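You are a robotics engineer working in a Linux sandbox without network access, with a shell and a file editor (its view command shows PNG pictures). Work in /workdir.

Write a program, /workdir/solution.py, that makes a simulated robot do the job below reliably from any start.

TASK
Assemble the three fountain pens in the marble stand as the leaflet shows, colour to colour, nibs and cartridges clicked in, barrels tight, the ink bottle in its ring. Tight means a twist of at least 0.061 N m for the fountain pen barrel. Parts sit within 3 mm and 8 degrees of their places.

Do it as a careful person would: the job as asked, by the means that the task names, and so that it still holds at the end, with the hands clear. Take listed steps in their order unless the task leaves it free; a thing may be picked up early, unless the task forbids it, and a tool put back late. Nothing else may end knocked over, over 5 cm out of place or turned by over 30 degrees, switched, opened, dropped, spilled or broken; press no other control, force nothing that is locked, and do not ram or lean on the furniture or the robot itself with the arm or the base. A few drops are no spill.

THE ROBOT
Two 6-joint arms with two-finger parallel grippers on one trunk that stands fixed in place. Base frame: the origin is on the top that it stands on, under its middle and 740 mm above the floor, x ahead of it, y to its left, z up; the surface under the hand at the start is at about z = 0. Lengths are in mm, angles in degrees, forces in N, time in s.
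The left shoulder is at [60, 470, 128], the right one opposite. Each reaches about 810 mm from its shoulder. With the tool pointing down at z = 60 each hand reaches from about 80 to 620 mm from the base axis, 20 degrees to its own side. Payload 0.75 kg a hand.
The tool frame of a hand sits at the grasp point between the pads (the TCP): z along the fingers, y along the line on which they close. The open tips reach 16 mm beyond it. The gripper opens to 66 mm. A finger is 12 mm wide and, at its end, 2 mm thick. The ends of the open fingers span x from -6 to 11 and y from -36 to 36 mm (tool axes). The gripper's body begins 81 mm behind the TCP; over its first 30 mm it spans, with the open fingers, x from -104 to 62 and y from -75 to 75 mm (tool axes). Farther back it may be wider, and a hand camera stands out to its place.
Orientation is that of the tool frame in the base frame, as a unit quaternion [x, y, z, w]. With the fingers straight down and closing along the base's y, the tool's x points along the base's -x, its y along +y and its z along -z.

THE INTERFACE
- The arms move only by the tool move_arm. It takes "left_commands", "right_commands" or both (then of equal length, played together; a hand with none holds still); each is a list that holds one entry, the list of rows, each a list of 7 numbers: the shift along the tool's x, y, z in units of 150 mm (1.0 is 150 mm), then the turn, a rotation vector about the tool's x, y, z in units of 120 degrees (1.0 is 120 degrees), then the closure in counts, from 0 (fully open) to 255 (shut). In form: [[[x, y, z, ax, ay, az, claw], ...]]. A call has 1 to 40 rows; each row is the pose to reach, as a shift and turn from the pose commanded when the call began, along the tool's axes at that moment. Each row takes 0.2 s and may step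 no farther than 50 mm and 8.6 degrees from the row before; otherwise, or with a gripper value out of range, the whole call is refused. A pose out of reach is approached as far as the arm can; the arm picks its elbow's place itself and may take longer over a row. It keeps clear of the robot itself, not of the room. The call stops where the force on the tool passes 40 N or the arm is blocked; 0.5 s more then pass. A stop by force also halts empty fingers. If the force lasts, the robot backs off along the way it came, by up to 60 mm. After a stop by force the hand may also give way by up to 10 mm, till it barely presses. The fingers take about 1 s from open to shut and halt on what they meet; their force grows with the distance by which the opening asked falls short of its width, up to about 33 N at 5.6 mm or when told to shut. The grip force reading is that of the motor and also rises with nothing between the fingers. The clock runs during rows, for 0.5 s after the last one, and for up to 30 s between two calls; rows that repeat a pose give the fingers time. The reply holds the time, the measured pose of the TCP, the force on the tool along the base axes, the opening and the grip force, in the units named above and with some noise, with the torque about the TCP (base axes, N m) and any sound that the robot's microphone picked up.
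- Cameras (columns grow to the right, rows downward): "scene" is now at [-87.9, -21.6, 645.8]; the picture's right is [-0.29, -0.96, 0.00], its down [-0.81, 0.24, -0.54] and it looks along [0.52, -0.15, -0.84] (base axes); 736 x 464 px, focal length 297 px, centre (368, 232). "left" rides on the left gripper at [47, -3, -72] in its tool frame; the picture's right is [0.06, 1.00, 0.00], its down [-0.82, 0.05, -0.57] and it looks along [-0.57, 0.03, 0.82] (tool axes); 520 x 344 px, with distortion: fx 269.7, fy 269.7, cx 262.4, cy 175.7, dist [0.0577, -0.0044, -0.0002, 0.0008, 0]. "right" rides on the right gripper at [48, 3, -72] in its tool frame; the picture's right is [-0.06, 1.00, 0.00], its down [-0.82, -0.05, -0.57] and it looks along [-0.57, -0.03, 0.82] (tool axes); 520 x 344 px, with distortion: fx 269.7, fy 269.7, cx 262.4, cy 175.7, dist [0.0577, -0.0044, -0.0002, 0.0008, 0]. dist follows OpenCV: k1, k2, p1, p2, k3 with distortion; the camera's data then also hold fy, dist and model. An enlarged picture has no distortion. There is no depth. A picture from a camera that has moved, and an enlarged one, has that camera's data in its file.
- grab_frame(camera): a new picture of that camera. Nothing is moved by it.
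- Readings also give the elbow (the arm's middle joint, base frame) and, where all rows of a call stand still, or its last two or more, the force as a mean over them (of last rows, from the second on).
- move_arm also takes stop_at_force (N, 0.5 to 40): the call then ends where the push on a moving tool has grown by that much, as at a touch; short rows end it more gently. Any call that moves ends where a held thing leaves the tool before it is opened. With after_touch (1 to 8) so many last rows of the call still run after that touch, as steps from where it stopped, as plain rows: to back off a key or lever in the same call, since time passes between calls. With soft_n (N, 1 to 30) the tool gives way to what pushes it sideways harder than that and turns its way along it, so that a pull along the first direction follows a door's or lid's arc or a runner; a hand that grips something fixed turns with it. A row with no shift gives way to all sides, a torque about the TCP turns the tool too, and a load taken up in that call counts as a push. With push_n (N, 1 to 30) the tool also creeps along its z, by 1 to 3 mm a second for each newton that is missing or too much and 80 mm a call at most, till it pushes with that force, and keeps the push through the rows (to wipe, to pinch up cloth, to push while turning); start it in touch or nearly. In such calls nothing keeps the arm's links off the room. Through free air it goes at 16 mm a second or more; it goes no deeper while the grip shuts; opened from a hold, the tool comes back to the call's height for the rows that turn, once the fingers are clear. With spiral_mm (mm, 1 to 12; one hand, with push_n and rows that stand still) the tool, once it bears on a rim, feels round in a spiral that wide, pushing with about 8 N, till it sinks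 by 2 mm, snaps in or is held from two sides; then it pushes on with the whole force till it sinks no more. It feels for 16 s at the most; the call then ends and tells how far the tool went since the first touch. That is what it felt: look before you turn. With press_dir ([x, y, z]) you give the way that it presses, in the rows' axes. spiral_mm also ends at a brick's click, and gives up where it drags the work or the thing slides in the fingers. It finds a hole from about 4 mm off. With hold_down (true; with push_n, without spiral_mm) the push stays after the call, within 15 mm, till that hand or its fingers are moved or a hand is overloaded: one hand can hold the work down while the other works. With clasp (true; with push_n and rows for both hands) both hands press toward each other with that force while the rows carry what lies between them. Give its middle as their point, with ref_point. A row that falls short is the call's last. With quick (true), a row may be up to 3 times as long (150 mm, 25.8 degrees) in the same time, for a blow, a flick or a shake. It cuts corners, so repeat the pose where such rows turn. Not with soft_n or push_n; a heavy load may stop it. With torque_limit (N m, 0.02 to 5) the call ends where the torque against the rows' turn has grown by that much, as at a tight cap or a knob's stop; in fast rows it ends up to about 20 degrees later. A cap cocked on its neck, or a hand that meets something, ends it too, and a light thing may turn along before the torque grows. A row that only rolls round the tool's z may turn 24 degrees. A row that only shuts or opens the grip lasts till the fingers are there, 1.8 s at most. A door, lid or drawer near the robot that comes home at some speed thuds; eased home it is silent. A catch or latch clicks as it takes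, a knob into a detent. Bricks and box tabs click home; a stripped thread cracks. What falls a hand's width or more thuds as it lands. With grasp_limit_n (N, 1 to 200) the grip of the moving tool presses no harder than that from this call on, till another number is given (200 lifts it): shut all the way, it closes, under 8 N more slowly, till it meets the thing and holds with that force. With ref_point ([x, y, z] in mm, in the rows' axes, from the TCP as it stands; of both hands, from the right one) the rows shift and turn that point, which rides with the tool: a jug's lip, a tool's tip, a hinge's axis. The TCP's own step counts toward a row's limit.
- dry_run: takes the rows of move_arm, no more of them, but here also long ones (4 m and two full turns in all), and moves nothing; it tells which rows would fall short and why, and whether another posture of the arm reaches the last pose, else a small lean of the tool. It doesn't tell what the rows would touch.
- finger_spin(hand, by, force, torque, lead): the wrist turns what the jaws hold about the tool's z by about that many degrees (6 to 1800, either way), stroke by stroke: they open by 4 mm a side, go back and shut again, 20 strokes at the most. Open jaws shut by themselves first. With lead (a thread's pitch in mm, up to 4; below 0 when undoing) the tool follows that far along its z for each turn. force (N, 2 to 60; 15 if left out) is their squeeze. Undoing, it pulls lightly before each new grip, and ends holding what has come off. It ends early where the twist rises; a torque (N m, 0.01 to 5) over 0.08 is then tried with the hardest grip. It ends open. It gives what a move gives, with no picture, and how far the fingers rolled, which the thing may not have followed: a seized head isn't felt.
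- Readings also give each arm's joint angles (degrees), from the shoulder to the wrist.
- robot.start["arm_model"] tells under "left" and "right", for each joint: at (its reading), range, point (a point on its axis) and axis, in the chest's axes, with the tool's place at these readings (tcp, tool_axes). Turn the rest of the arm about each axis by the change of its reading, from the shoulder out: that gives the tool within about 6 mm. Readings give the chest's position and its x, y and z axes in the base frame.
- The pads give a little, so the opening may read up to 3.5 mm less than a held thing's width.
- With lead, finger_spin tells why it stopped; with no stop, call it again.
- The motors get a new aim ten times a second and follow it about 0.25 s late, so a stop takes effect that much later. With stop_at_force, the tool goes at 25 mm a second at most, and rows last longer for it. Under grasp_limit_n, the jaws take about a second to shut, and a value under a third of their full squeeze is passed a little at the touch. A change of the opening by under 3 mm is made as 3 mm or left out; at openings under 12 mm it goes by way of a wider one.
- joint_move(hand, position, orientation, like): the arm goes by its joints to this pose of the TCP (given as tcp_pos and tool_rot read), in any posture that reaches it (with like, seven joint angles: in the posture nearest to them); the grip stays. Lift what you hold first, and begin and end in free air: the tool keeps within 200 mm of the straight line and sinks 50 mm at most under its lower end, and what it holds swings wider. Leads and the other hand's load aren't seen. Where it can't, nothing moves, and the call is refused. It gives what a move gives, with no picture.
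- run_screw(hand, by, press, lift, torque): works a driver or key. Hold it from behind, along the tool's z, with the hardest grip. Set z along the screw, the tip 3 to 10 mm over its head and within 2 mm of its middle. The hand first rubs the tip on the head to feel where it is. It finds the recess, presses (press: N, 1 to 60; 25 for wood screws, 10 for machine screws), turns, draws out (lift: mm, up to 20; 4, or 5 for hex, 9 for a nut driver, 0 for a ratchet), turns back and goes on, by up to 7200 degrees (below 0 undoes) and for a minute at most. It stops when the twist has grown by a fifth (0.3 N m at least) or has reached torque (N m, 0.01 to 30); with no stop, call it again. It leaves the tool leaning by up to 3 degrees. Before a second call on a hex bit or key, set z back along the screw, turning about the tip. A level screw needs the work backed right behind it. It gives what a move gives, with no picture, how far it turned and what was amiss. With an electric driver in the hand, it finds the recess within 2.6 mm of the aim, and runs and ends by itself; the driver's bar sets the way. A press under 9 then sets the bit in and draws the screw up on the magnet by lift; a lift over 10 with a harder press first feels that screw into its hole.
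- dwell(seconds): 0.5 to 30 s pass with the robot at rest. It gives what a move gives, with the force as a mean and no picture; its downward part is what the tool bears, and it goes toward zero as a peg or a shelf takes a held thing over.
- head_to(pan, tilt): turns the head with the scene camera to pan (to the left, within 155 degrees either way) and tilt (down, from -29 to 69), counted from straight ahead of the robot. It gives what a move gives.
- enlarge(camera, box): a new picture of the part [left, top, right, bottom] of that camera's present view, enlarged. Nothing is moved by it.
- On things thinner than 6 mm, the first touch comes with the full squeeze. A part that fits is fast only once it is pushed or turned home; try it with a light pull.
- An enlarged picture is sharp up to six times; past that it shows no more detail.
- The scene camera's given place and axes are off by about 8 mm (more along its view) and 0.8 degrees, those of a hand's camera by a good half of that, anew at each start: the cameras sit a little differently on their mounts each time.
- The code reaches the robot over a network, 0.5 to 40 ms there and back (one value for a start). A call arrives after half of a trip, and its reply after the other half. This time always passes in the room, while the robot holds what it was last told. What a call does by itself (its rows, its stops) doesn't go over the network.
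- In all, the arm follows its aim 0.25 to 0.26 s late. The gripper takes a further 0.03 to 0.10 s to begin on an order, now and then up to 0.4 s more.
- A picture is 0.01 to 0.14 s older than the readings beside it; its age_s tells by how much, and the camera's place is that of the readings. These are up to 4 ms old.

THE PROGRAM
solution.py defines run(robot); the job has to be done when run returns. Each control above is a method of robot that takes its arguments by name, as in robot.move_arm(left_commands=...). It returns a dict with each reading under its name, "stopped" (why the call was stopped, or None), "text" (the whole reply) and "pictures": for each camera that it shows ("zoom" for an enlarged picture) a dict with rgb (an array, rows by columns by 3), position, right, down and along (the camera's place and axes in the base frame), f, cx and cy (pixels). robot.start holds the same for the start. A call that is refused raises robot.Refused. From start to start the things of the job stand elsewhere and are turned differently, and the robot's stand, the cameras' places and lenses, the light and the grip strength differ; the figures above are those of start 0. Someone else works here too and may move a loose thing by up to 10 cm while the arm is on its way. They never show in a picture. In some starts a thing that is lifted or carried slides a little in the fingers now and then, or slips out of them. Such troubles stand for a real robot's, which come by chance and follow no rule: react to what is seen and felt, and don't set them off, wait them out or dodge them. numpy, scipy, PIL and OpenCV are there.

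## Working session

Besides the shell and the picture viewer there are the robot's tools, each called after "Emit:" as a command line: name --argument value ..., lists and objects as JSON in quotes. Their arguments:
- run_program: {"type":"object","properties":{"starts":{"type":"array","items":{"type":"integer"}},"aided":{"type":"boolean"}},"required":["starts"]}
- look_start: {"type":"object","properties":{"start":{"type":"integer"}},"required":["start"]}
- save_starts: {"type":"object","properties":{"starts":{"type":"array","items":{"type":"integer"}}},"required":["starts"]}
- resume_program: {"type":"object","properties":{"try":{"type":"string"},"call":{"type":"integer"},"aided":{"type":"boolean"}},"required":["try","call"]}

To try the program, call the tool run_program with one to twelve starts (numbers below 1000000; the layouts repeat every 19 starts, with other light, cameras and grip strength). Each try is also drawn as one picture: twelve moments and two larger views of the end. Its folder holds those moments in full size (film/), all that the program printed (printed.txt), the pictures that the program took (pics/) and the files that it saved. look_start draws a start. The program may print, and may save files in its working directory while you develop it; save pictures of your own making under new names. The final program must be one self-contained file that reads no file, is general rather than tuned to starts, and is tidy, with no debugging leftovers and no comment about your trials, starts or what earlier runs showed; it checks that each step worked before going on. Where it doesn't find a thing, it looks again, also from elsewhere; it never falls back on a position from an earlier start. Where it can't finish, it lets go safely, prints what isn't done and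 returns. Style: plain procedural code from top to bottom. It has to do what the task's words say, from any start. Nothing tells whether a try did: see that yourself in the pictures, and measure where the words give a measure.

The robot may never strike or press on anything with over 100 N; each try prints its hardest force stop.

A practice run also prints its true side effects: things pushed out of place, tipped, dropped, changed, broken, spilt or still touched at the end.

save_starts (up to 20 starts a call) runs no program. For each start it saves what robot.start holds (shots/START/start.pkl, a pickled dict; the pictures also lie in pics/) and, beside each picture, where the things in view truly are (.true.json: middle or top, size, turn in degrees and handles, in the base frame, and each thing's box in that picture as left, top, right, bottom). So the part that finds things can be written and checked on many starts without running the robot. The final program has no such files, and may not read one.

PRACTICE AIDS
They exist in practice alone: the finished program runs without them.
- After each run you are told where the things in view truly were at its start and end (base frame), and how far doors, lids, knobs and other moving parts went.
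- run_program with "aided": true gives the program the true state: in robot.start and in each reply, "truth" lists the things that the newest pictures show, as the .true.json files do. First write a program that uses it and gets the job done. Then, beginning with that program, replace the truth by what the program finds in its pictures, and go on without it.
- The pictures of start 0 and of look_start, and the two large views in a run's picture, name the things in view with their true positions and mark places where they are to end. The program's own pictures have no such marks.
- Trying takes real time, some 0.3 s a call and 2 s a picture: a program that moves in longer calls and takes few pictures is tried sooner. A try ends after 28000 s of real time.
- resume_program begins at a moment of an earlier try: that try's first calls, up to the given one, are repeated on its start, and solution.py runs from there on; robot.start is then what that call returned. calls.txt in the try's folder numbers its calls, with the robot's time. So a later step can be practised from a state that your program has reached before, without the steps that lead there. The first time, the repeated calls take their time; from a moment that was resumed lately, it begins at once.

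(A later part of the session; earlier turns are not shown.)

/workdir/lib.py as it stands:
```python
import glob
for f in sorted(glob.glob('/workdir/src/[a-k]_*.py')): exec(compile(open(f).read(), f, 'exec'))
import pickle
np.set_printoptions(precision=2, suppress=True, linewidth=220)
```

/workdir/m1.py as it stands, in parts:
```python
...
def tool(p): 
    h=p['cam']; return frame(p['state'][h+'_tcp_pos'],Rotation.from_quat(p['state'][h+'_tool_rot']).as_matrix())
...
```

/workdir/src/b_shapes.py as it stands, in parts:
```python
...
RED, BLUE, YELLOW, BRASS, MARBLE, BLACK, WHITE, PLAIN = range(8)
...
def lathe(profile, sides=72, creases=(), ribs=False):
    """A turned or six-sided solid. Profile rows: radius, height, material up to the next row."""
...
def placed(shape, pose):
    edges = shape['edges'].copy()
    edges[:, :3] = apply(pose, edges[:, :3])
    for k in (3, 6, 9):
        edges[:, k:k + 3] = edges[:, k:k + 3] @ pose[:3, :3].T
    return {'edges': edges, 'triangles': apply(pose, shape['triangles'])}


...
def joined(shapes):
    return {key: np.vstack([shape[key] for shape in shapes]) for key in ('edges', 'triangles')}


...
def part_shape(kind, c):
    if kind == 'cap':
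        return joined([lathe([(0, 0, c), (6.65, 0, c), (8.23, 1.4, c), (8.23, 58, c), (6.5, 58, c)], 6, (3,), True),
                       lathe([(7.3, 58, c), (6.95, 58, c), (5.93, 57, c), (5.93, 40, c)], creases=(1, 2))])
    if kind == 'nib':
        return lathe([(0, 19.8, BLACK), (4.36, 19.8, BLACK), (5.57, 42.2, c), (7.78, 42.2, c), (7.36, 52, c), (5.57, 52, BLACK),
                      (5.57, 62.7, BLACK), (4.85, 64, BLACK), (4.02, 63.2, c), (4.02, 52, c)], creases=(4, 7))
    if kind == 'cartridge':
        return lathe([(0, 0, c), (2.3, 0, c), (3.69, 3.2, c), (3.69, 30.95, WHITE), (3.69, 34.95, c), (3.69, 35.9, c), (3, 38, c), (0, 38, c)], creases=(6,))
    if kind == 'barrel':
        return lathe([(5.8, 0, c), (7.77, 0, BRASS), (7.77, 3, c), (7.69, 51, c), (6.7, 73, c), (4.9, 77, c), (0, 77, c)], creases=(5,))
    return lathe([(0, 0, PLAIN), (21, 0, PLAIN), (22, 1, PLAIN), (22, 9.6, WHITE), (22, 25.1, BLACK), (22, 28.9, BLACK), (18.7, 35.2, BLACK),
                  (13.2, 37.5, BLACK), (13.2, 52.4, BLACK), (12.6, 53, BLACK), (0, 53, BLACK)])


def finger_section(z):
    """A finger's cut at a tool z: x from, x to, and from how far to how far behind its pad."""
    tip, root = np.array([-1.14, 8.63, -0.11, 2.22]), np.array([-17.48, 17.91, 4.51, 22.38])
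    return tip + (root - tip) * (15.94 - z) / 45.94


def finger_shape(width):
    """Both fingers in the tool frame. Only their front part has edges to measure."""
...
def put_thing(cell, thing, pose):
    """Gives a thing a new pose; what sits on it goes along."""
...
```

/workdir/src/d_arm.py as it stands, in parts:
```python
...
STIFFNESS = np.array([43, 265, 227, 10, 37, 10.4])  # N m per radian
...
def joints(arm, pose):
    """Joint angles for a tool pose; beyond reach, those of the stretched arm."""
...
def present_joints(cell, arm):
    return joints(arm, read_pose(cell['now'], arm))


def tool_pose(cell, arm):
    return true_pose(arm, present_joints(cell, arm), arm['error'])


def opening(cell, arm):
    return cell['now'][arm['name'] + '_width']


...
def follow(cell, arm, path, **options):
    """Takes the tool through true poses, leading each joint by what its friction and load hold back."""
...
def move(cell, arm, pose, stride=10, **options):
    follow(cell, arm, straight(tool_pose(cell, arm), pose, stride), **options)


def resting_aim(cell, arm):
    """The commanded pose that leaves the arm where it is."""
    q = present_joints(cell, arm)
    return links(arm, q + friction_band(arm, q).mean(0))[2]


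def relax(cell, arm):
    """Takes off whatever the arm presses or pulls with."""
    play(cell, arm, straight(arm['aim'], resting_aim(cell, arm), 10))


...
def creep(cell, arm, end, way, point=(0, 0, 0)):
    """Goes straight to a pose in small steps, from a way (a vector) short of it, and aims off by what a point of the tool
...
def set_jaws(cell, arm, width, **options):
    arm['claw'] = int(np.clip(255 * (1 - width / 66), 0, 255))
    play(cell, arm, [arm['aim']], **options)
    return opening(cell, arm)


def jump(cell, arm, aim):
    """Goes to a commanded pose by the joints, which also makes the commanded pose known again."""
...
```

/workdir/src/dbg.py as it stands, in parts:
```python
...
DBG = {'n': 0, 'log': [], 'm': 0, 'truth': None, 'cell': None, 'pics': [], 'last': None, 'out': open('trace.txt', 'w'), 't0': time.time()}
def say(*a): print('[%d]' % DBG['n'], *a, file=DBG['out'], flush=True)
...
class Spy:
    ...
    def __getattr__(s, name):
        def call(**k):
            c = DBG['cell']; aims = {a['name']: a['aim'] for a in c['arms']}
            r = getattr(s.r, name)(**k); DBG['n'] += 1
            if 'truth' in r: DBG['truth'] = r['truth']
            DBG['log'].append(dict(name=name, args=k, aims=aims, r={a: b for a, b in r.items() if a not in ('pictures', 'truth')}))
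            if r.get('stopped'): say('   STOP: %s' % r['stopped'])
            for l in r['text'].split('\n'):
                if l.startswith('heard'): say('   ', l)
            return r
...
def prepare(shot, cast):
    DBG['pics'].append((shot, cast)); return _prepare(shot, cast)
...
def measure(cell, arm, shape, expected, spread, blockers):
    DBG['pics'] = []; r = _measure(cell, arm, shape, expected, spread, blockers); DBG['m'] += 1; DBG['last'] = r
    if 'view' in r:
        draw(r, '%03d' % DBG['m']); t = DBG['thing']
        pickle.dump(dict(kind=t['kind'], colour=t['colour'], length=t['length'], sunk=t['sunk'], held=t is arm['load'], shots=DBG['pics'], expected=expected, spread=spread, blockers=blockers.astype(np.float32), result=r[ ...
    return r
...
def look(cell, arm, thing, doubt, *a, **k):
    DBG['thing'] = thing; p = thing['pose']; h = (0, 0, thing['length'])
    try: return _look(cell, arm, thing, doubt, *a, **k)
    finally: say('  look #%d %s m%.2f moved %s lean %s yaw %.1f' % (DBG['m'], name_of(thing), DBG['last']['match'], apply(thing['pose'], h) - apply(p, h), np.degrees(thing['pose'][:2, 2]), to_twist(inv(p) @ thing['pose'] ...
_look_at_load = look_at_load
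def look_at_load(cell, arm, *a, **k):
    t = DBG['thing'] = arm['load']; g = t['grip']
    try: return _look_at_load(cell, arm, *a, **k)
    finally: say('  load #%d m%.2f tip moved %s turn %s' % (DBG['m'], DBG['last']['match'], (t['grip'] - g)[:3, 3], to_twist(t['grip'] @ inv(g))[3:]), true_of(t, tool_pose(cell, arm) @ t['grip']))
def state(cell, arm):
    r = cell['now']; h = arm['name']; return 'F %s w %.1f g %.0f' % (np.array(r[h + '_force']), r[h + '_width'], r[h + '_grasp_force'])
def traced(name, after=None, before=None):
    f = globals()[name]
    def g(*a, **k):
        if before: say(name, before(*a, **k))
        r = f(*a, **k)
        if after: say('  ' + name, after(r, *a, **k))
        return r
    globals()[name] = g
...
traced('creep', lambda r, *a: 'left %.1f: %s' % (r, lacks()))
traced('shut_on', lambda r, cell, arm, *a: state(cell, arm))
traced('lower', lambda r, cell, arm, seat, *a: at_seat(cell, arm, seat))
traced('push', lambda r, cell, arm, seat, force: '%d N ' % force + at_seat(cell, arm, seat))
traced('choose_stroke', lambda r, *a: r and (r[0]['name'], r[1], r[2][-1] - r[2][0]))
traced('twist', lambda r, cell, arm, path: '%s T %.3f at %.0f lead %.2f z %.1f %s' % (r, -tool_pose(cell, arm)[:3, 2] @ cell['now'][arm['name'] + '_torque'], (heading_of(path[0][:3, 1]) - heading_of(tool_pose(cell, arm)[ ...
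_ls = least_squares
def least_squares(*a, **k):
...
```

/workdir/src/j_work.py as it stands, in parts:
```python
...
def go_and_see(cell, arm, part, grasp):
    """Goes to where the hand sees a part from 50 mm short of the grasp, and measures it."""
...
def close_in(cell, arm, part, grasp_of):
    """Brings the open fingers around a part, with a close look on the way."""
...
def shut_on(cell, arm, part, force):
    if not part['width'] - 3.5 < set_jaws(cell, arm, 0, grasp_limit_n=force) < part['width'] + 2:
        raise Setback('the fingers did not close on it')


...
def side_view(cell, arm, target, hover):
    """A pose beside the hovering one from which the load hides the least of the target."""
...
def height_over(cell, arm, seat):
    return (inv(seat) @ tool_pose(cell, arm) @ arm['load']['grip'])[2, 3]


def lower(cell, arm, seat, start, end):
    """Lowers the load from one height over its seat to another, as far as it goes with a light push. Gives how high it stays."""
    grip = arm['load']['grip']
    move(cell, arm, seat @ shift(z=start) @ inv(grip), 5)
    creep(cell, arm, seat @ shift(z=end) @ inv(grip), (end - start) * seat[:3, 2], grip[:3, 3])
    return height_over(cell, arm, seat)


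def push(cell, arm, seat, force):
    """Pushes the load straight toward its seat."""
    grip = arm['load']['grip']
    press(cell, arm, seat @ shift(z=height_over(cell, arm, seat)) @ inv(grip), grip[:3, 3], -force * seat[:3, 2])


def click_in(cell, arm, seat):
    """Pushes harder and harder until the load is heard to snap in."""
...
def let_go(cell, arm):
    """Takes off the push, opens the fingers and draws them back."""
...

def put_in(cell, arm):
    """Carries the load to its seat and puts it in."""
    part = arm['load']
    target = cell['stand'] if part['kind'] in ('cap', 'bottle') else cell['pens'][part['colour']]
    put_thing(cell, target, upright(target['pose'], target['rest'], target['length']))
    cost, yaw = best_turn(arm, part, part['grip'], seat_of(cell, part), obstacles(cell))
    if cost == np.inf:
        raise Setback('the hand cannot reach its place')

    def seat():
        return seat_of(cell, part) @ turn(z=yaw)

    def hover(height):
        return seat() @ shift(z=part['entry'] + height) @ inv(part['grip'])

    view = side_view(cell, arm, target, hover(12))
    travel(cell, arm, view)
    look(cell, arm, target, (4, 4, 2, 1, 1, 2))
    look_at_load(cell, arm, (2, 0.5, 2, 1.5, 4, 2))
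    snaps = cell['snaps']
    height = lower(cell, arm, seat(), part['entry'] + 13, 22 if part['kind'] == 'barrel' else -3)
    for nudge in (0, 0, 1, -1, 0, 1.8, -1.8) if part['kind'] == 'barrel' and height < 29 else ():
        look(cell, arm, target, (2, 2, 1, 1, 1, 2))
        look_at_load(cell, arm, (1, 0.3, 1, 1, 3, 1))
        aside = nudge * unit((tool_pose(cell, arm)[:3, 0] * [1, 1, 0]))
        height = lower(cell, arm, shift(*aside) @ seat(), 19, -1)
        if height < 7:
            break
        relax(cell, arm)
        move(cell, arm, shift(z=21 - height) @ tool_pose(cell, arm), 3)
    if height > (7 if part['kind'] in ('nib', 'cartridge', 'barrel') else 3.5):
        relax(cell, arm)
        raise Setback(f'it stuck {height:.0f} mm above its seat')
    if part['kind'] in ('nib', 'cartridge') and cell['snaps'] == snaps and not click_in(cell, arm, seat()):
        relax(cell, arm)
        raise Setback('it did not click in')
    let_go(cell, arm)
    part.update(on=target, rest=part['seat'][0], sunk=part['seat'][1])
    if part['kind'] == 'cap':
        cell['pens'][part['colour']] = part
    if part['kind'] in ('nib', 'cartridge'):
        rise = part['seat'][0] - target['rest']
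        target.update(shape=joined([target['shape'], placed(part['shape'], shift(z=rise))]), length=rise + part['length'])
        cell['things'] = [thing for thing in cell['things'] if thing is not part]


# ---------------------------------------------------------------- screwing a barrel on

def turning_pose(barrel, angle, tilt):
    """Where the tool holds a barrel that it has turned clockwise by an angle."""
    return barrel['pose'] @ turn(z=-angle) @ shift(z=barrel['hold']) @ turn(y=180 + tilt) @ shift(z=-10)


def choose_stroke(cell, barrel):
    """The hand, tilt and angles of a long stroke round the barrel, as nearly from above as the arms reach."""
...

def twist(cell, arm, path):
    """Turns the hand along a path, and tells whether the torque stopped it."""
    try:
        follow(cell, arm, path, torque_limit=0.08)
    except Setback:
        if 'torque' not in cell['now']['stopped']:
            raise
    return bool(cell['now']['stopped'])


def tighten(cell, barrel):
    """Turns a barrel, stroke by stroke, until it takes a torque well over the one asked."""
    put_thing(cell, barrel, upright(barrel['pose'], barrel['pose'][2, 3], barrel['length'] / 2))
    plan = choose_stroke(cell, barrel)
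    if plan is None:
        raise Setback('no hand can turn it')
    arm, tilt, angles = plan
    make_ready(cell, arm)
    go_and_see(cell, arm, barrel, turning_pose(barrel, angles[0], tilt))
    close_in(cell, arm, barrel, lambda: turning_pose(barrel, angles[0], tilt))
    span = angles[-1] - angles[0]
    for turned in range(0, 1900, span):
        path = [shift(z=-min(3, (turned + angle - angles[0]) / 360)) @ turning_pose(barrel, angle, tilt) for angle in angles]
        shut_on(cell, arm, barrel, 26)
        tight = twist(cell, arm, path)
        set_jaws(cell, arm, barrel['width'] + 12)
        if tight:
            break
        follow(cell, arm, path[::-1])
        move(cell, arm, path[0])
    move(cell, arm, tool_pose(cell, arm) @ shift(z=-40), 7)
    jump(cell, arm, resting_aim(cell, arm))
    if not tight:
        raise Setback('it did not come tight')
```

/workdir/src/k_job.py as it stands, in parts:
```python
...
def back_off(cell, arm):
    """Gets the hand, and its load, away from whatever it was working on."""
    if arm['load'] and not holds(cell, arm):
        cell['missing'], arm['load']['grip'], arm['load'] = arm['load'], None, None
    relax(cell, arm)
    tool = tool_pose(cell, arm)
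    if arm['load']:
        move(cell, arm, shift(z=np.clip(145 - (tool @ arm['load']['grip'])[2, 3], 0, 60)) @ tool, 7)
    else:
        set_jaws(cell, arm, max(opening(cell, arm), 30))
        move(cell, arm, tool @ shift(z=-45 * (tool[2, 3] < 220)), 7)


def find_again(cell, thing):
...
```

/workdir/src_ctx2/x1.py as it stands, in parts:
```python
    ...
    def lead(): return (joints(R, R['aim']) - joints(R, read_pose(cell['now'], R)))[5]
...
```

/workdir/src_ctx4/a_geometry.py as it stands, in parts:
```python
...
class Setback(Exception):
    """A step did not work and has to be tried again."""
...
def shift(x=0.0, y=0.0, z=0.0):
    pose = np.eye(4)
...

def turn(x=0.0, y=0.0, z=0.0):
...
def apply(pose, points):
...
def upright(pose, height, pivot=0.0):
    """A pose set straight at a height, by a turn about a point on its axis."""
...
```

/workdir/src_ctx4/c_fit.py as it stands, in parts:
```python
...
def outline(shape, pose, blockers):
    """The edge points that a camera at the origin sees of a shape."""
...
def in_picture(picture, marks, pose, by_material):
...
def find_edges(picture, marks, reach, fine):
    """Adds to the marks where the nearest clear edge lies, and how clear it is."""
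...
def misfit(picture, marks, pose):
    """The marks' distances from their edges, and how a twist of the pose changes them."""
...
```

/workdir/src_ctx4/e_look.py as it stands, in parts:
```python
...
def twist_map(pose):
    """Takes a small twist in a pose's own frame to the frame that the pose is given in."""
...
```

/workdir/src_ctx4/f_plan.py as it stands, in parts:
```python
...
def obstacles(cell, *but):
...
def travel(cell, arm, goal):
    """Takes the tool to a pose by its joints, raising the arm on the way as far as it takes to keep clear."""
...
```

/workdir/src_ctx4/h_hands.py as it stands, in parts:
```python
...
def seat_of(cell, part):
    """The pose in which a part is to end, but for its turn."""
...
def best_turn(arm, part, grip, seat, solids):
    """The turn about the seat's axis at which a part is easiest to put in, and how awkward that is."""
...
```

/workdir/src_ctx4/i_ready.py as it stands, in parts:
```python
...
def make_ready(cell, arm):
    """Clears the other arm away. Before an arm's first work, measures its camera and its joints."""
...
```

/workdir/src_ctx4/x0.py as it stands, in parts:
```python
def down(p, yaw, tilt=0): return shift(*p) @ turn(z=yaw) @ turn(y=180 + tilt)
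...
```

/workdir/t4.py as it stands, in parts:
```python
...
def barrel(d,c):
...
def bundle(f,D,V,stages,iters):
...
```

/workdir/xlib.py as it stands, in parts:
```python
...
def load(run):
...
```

View /workdir/tmp/a.png

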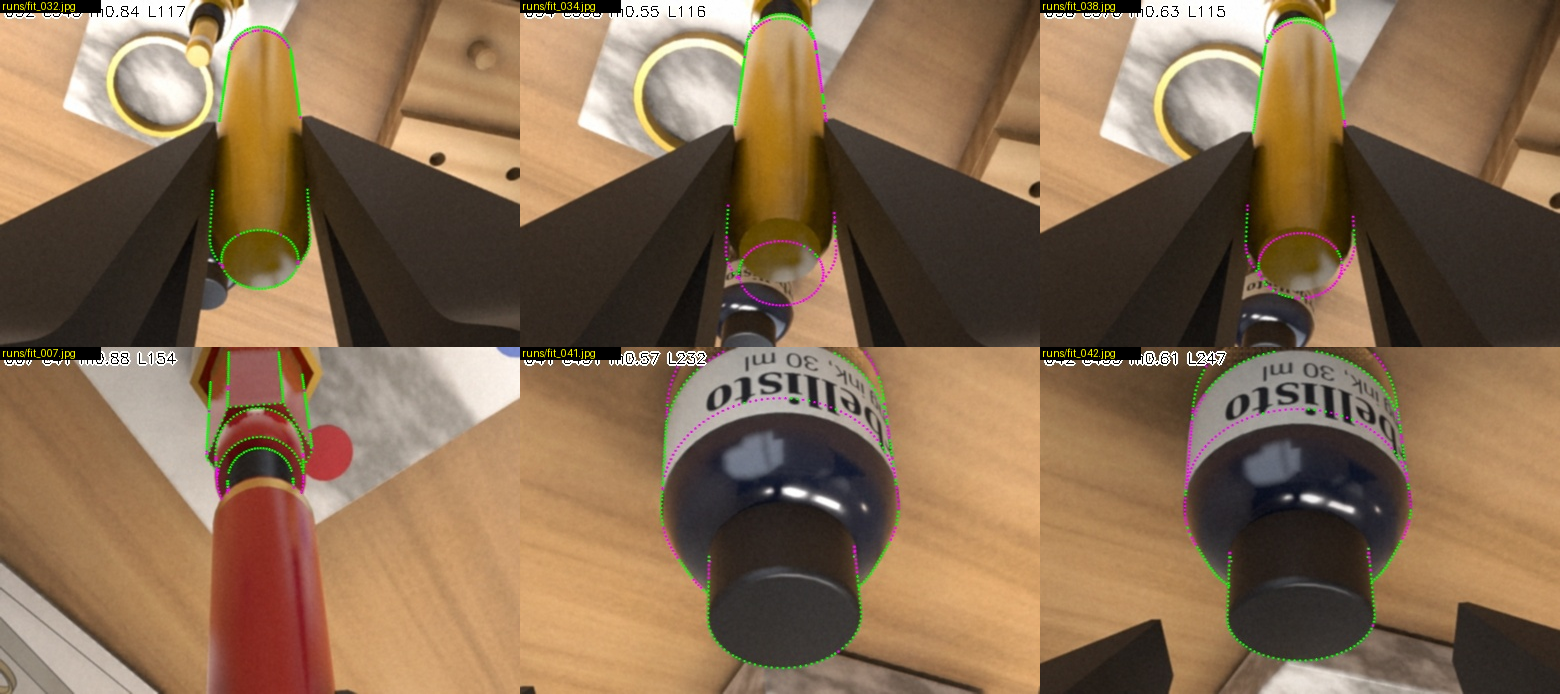

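```bash
cd /workdir && cat > t7.py <<'EOF'
from t4 import *
def bot(d,c):
    r,za,zb,zs,r2,z2,rc,zc,zt,rt,r1,z1=d
    return lathe([(0,0,PLAIN),(21,0,PLAIN),(r,1,PLAIN),(r,za,WHITE),(r,zb,BLACK),(r,zs,BLACK),(r1,z1,BLACK),(r2,z2,BLACK),(rc,zc,BLACK),(rc,zt,BLACK),(rt,53,BLACK),(0,53,BLACK)])
D=[22,9.6,28.5,29.5,18.7,35.2,13.2,37.5,52.4,12.6,21,32.5]; V=[]
for g in sorted(glob.glob('runs/02[34]*/m_*.pkl')):
    m=pickle.load(open(g,'rb'))
    if m['kind']!='bottle': continue
    T=m['result']; W=m['camera']@T; S=m['spread'].astype(float); T0=T.copy(); z=W[2,3]
    if not m['held']:
        ray=W[:3,3]-m['camera'][:3,3]; T0=inv(m['camera'])@shift(*ray*(0-z)/ray[2])@W
        S[2,:]=0; S[:,2]=0; S[2,2]=0.2**2
    V.append(dict(pic=prepare(*m['shots'][-1]),c=m['colour'],T0=T0,T=T,S=S,B=m['blockers'].astype(float)))
for st in(1.5,1,.5,.3): D=bundle(bot,D,V,((st,True),),3)
def draw2(pic,S,T,B):
    im=np.clip(pic['rgb'],0,255).astype(np.uint8).copy(); m=in_picture(pic,outline(S,T,B),T,False); m=find_edges(pic,m,2,True); miss=misfit(pic,m,T)[0]
    for p,ok in zip(m['pixel'],(np.abs(miss)<1)&(m['clear']>.3)): cv2.circle(im,(int(p[0]*8),int(p[1]*8)),5,(0,255,0) if ok else (255,0,255),-1,cv2.LINE_AA,3)
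    return im[:,60:460]
ims=[draw2(v['pic'],bot(D,v['c']),v['T'],v['B']) for v in V[:8]]
cv2.imwrite('tmp/a.png',np.vstack([np.hstack(ims[:4]),np.hstack(ims[4:])])[:,:,::-1])
EOF
python3 t7.py
```

```text
[22.23  8.79 27.55 27.91 18.36 35.04 13.43 38.55 51.73 11.85 20.18 32.05] sd [0.06 0.17 0.31 0.29 0.52 0.72 0.06 0.72 0.21 0.23 0.46 0.82] m [0.95 0.81 0.92 0.95 0.93 0.72 0.94 0.94]
[22.37  8.62 27.29 27.26 18.21 35.07 13.47 39.94 51.52 11.42 20.12 31.91] sd [0.04 0.13 0.24 0.2  0.45 0.63 0.04 0.6  0.15 0.19 0.4  0.74] m [0.94 0.69 0.95 0.86 0.93 0.92 0.94 0.96]
[22.49  8.61 27.24 27.05 18.31 34.85 13.47 40.96 51.55 11.17 20.22 31.7 ] sd [0.03 0.07 0.15 0.12 0.37 0.52 0.03 0.38 0.09 0.14 0.35 0.64] m [0.63 0.55 0.91 0.74 0.96 0.92 0.91 0.91]
[22.53  8.54 27.12 27.12 18.51 34.53 13.48 41.26 51.55 11.02 20.16 31.78] sd [0.02 0.05 0.07 0.07 0.37 0.55 0.02 0.27 0.06 0.12 0.35 0.64] m [0.58 0.53 0.8  0.71 0.85 0.81 0.79 0.81]
```

View /workdir/tmp/a.png

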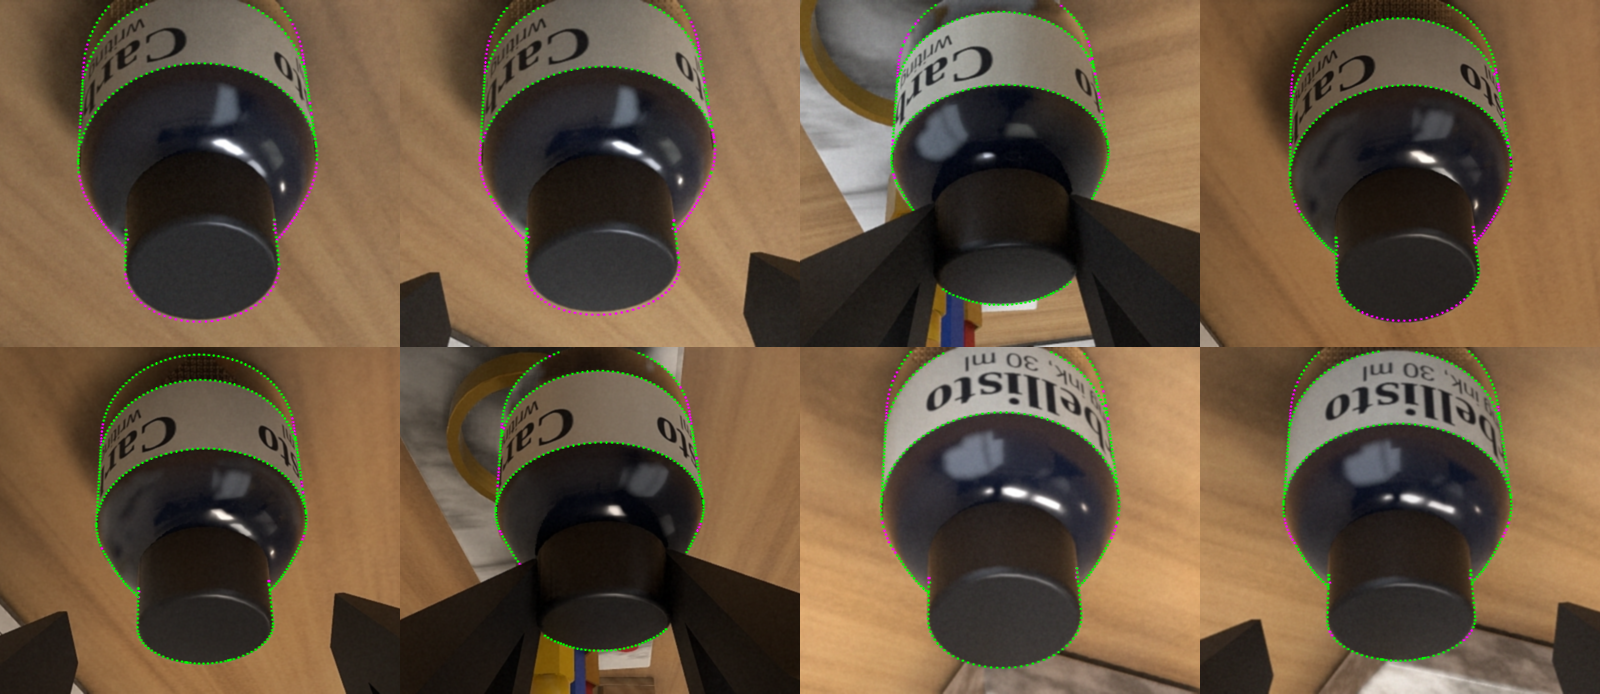

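```bash
cd /workdir && python3 - <<'EOF'
s=open('t7.py').read()
a=s.index('def bot'); b=s.index('for g in')
s=s[:a]+'''def bot(d,c):
    rg,r,za,zb,r1,r2,rc,zt,rt,rb=d
    return lathe([(0,0,PLAIN),(rb,0,PLAIN),(rg,1.5,PLAIN),(r,za,WHITE),(r,zb,BLACK),(r1,31.5,BLACK),(r2,35,BLACK),(rc,39,BLACK),(rc,zt,BLACK),(rt,53,BLACK),(0,53,BLACK)])
D=[22,22.2,9,28,21,18.5,13.3,52,12.3,20.5]; V=[]
'''+s[b:]
s=s.replace("(1.5,1,.5,.3)","(1,.6,.4,.3)")
open('t7.py','w').write(s)
EOF
python3 t7.py
```

```text
[21.93 22.25  9.55 27.73 20.56 18.6  13.42 51.77 12.13 20.5 ] sd [0.08 0.04 0.15 0.17 0.08 0.09 0.04 0.15 0.15 1.  ] m [0.95 0.69 0.93 0.83 0.94 0.93 0.95 0.95]
[21.94 22.29  9.59 27.67 20.52 18.59 13.45 51.72 12.07 20.5 ] sd [0.06 0.03 0.09 0.11 0.06 0.06 0.03 0.1  0.11 1.  ] m [0.83 0.6  0.93 0.71 0.96 0.94 0.94 0.97]
[21.95 22.32  9.6  27.66 20.53 18.59 13.46 51.71 12.05 20.5 ] sd [0.04 0.02 0.07 0.08 0.05 0.05 0.02 0.08 0.09 1.  ] m [0.82 0.57 0.94 0.72 0.97 0.93 0.96 0.97]
[21.96 22.33  9.6  27.68 20.54 18.6  13.47 51.72 12.07 20.5 ] sd [0.04 0.02 0.07 0.08 0.05 0.05 0.02 0.08 0.09 1.  ] m [0.78 0.57 0.94 0.73 0.98 0.94 0.95 0.97]
```

View /workdir/tmp/a.png

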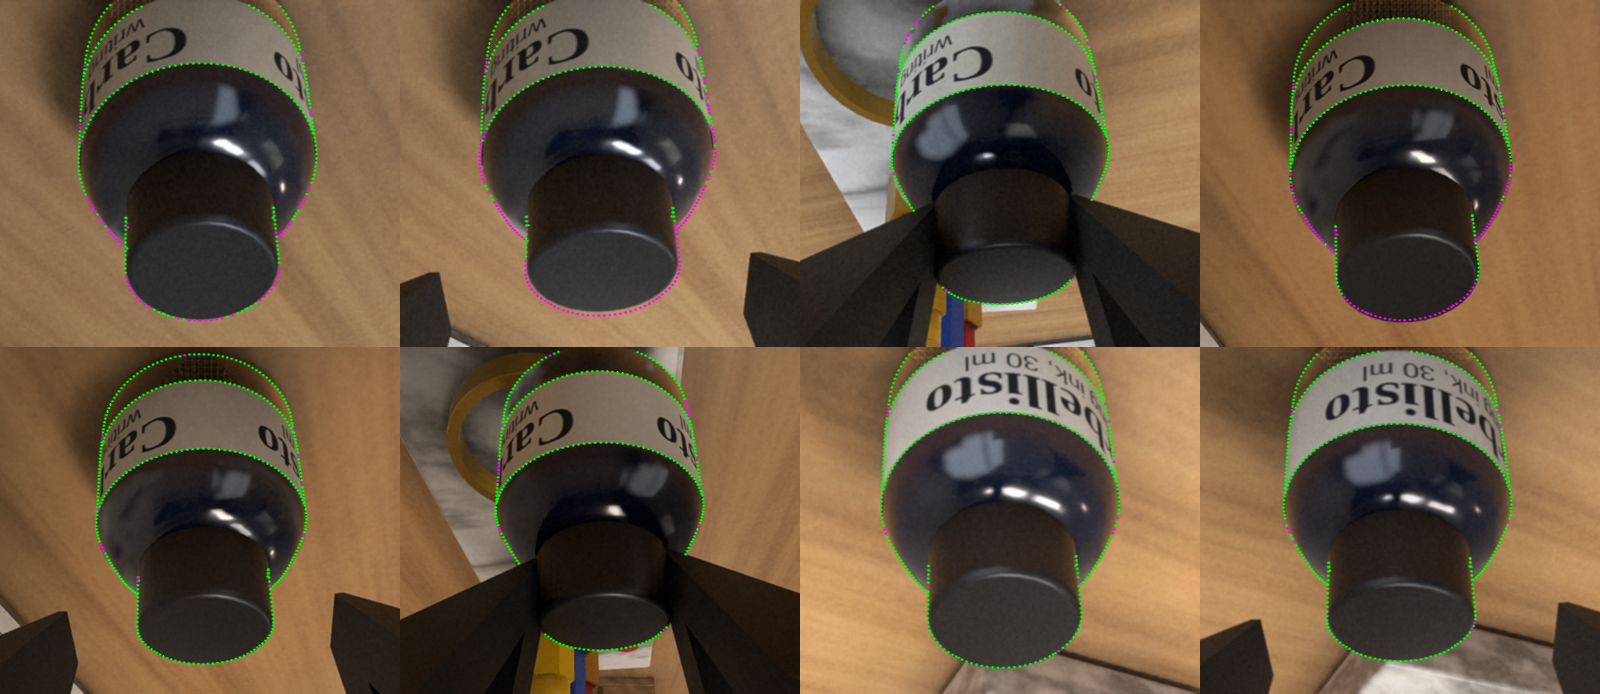

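```bash
cd /workdir
python3 - <<'EOF'
def sub(f,a,b):
    s=open(f).read(); assert s.count(a)==1,(f,a,s.count(a)); open(f,'w').write(s.replace(a,b))
f='src/b_shapes.py'
s=open(f).read(); a=s.index("    return lathe([(0, 0, PLAIN)"); b=s.index("def finger_section")
s=s[:a]+"""    return lathe([(0, 0, PLAIN), (20.5, 0, PLAIN), (22, 1.5, PLAIN), (22.3, 9.6, WHITE), (22.3, 27.7, BLACK), (20.55, 31.5, BLACK), (18.6, 35, BLACK),
                  (13.45, 39, BLACK), (13.45, 51.7, BLACK), (12.1, 53, BLACK), (0, 53, BLACK)])


"""+s[b:]
open(f,'w').write(s)

f='src/e_look.py'
s=open(f).read(); a=s.index("def look_at_load")
s=s[:a]+'''def look_at_load(cell, arm):
    """Measures how the held part sits in the fingers, and searches farther where it has slid."""
    part, best = arm['load'], {'match': 0}
    blockers = apply(inv(arm['mount']), finger_shape(opening(cell, arm) - 1.5)['triangles'])
    lever = twist_map(inv(shift(z=-10) @ part['grip']))
    for doubt in ((2, 0.5, 2, 1.5, 4, 2), (3, 0.5, 7, 1.5, 10, 3)):
        if best['match'] < 0.78:
            result = measure(cell, arm, part['shape'], inv(arm['mount']) @ part['grip'], lever @ np.diag(np.square(doubt)) @ lever.T, blockers)
            best = max(best, result, key=lambda entry: entry['match'])
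    if best['match'] < 0.45:
        raise Setback('it does not sit in the fingers as it did')
    part['grip'] = arm['mount'] @ best['pose']


'''
open(f,'w').write(s)

f='src/j_work.py'
s=open(f).read(); a=s.index("def put_in(")
s=s[:a]+'''def put_in(cell, arm):
    """Carries the load to its seat and puts it in. Where it lands on a rim, lifts it, looks and aims again."""
    part = arm['load']
    target = cell['stand'] if part['kind'] in ('cap', 'bottle') else cell['pens'][part['colour']]
    clicks = part['kind'] in ('nib', 'cartridge')
    put_thing(cell, target, upright(target['pose'], target['rest'], target['length']))
    cost, yaw = best_turn(arm, part, part['grip'], seat_of(cell, part), obstacles(cell))
    if cost == np.inf:
        raise Setback('the hand cannot reach its place')
    start, snaps = part['entry'] + 13, cell['snaps']
    travel(cell, arm, side_view(cell, arm, target, seat_of(cell, part) @ turn(z=yaw) @ shift(z=start) @ inv(part['grip'])))
    for ahead, aside in ((0, 0), (0, 0), (0, 0), (0.8, 0), (-0.8, 0), (0, 0), (0, 0.8), (0, -0.8)):
        look(cell, arm, target, (4, 4, 2, 1, 1, 2))
        look_at_load(cell, arm)
        seat = shift(*tool_pose(cell, arm)[:2, :2] @ (ahead, aside)) @ seat_of(cell, part) @ turn(z=yaw)
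        height = lower(cell, arm, seat, start)
        if height < (3.5 if target is cell['stand'] else 7) or cell['snaps'] > snaps:
            break
        start = height + 9
        relax(cell, arm)
        move(cell, arm, shift(z=9) @ tool_pose(cell, arm), 3)
    else:
        raise Setback(f'it stuck {height:.0f} mm above its seat')
    if clicks and cell['snaps'] == snaps and not click_in(cell, arm, seat):
        raise Setback('it did not click in')
    let_go(cell, arm)
    part.update(on=target, rest=part['seat'][0], sunk=part['seat'][1])
    look(cell, arm, part, (2, 2, 3, 1, 1, 3))
    if abs(part['pose'][2, 3] - part['rest']) > (7 if part['kind'] == 'barrel' else 4):
        raise Setback('it is not down on its seat')
    if part['kind'] == 'cap':
        cell['pens'][part['colour']] = part
    if clicks:
        rise = part['seat'][0] - target['rest']
        target.update(shape=joined([target['shape'], placed(part['shape'], shift(z=rise))]), length=rise + part['length'])
        cell['things'] = [thing for thing in cell['things'] if thing is not part]


'''+s[s.index("# ---------------------------------------------------------------- screwing"):]
a=s.index('def lower('); b=s.index('def push(')
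s=s[:a]+'''def lower(cell, arm, seat, start):
    """Lowers the load from a height over its seat, as far as it goes with a light push. Gives how high it stays."""
    grip = arm['load']['grip']
    move(cell, arm, seat @ shift(z=start) @ inv(grip), 5)
    creep(cell, arm, seat @ shift(z=-3) @ inv(grip), -(start + 3) * seat[:3, 2], grip[:3, 3])
    return height_over(cell, arm, seat)


'''+s[b:]
a=s.index('def twist(')
s=s[:a]+'''def twist(cell, arm, path):
    """Turns the hand along a path. Gives the torque that it then holds about its own axis, in N m:
    the mean of the reading and of what the wrist's lag behind its command tells."""
    follow(cell, arm, path)
    lag = np.radians(joints(arm, arm['aim'])[5] - present_joints(cell, arm)[5])
    return (STIFFNESS[5] * lag - tool_pose(cell, arm)[:3, 2] @ cell['now'][arm['name'] + '_torque']) / 2


def stroke(cell, arm, path):
    """Turns a held barrel bit by bit, and tells whether it has come tight: the wrist then holds, twice in a row,
    the torque asked on top of its own friction."""
    done, high = 0, 0
    while done < len(path) and high < 2:
        piece = path[done:done + (2 if high else 8)]
        high = high + 1 if twist(cell, arm, piece) > TIGHT + WRIST_FRICTION else 0
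        done += len(piece)
    return high == 2


def tighten(cell, barrel):
    """Turns a barrel, stroke by stroke, until it is tight, and checks that it has gone all the way down."""
    put_thing(cell, barrel, upright(barrel['pose'], barrel['pose'][2, 3], barrel['length'] / 2))
    plan = choose_stroke(cell, barrel)
    if plan is None:
        raise Setback('no hand can turn it')
    arm, tilt, angles = plan
    make_ready(cell, arm)
    go_and_see(cell, arm, barrel, turning_pose(barrel, angles[0], tilt))
    close_in(cell, arm, barrel, lambda: turning_pose(barrel, angles[0], tilt))
    for turned in range(0, 1900, angles[-1] - angles[0]):
        path = [shift(z=-min(3, (turned + angle - angles[0]) / 360)) @ turning_pose(barrel, angle, tilt) for angle in angles]
        shut_on(cell, arm, barrel, 28)
        tight = stroke(cell, arm, path)
        set_jaws(cell, arm, barrel['width'] + 12)
        if tight:
            break
        follow(cell, arm, path[::-1])
        move(cell, arm, path[0])
    relax(cell, arm)
    move(cell, arm, tool_pose(cell, arm) @ shift(z=-40), 7)
    look(cell, arm, barrel, (2, 2, 3, 1, 1, 1))
    if not tight or barrel['pose'][2, 3] > barrel['rest'] + 2.5:
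        raise Setback('it did not come tight')


'''
s=s.replace("""# ---------------------------------------------------------------- screwing a barrel on
""","""# ---------------------------------------------------------------- screwing a barrel on

TIGHT, WRIST_FRICTION = 0.061, 0.045  # N m

""")
open(f,'w').write(s)

f='src/k_job.py'
sub(f,"""        move(cell, arm, tool @ shift(z=-45 * (tool[2, 3] < 220)), 7)
""","""        move(cell, arm, tool @ shift(z=-45 * (tool[2, 3] < 220)), 7)
    jump(cell, arm, resting_aim(cell, arm))
""")
f='src/dbg.py'
s=open(f).read()
a=s.index("traced('twist'"); b=s.index("_ls = least")
s=s[:a]+"""_twist = twist
def twist(*a):
    r = _twist(*a); DBG.setdefault('tw', []).append('%d:%d' % (5 * len(a[2]), 1000 * r)); return r
traced('stroke', lambda r, cell, arm, path: '%s %s z %.1f %s' % (r, ' '.join(DBG.pop('tw')), tool_pose(cell, arm)[2, 3], state(cell, arm)))
"""+s[b:]
s=s.replace("traced('shut_on', lambda r, cell, arm, *a: state(cell, arm))\n","")
s=s.replace("if r.get('stopped'): say('   STOP: %s' % r['stopped'])","if r.get('stopped'): say('   STOP: %s' % r['stopped'][:90], r['left_tcp_pos'], r['right_tcp_pos'])")
open(f,'w').write(s)
EOF
./build.sh dbg.py
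```

```text
(no output)
```

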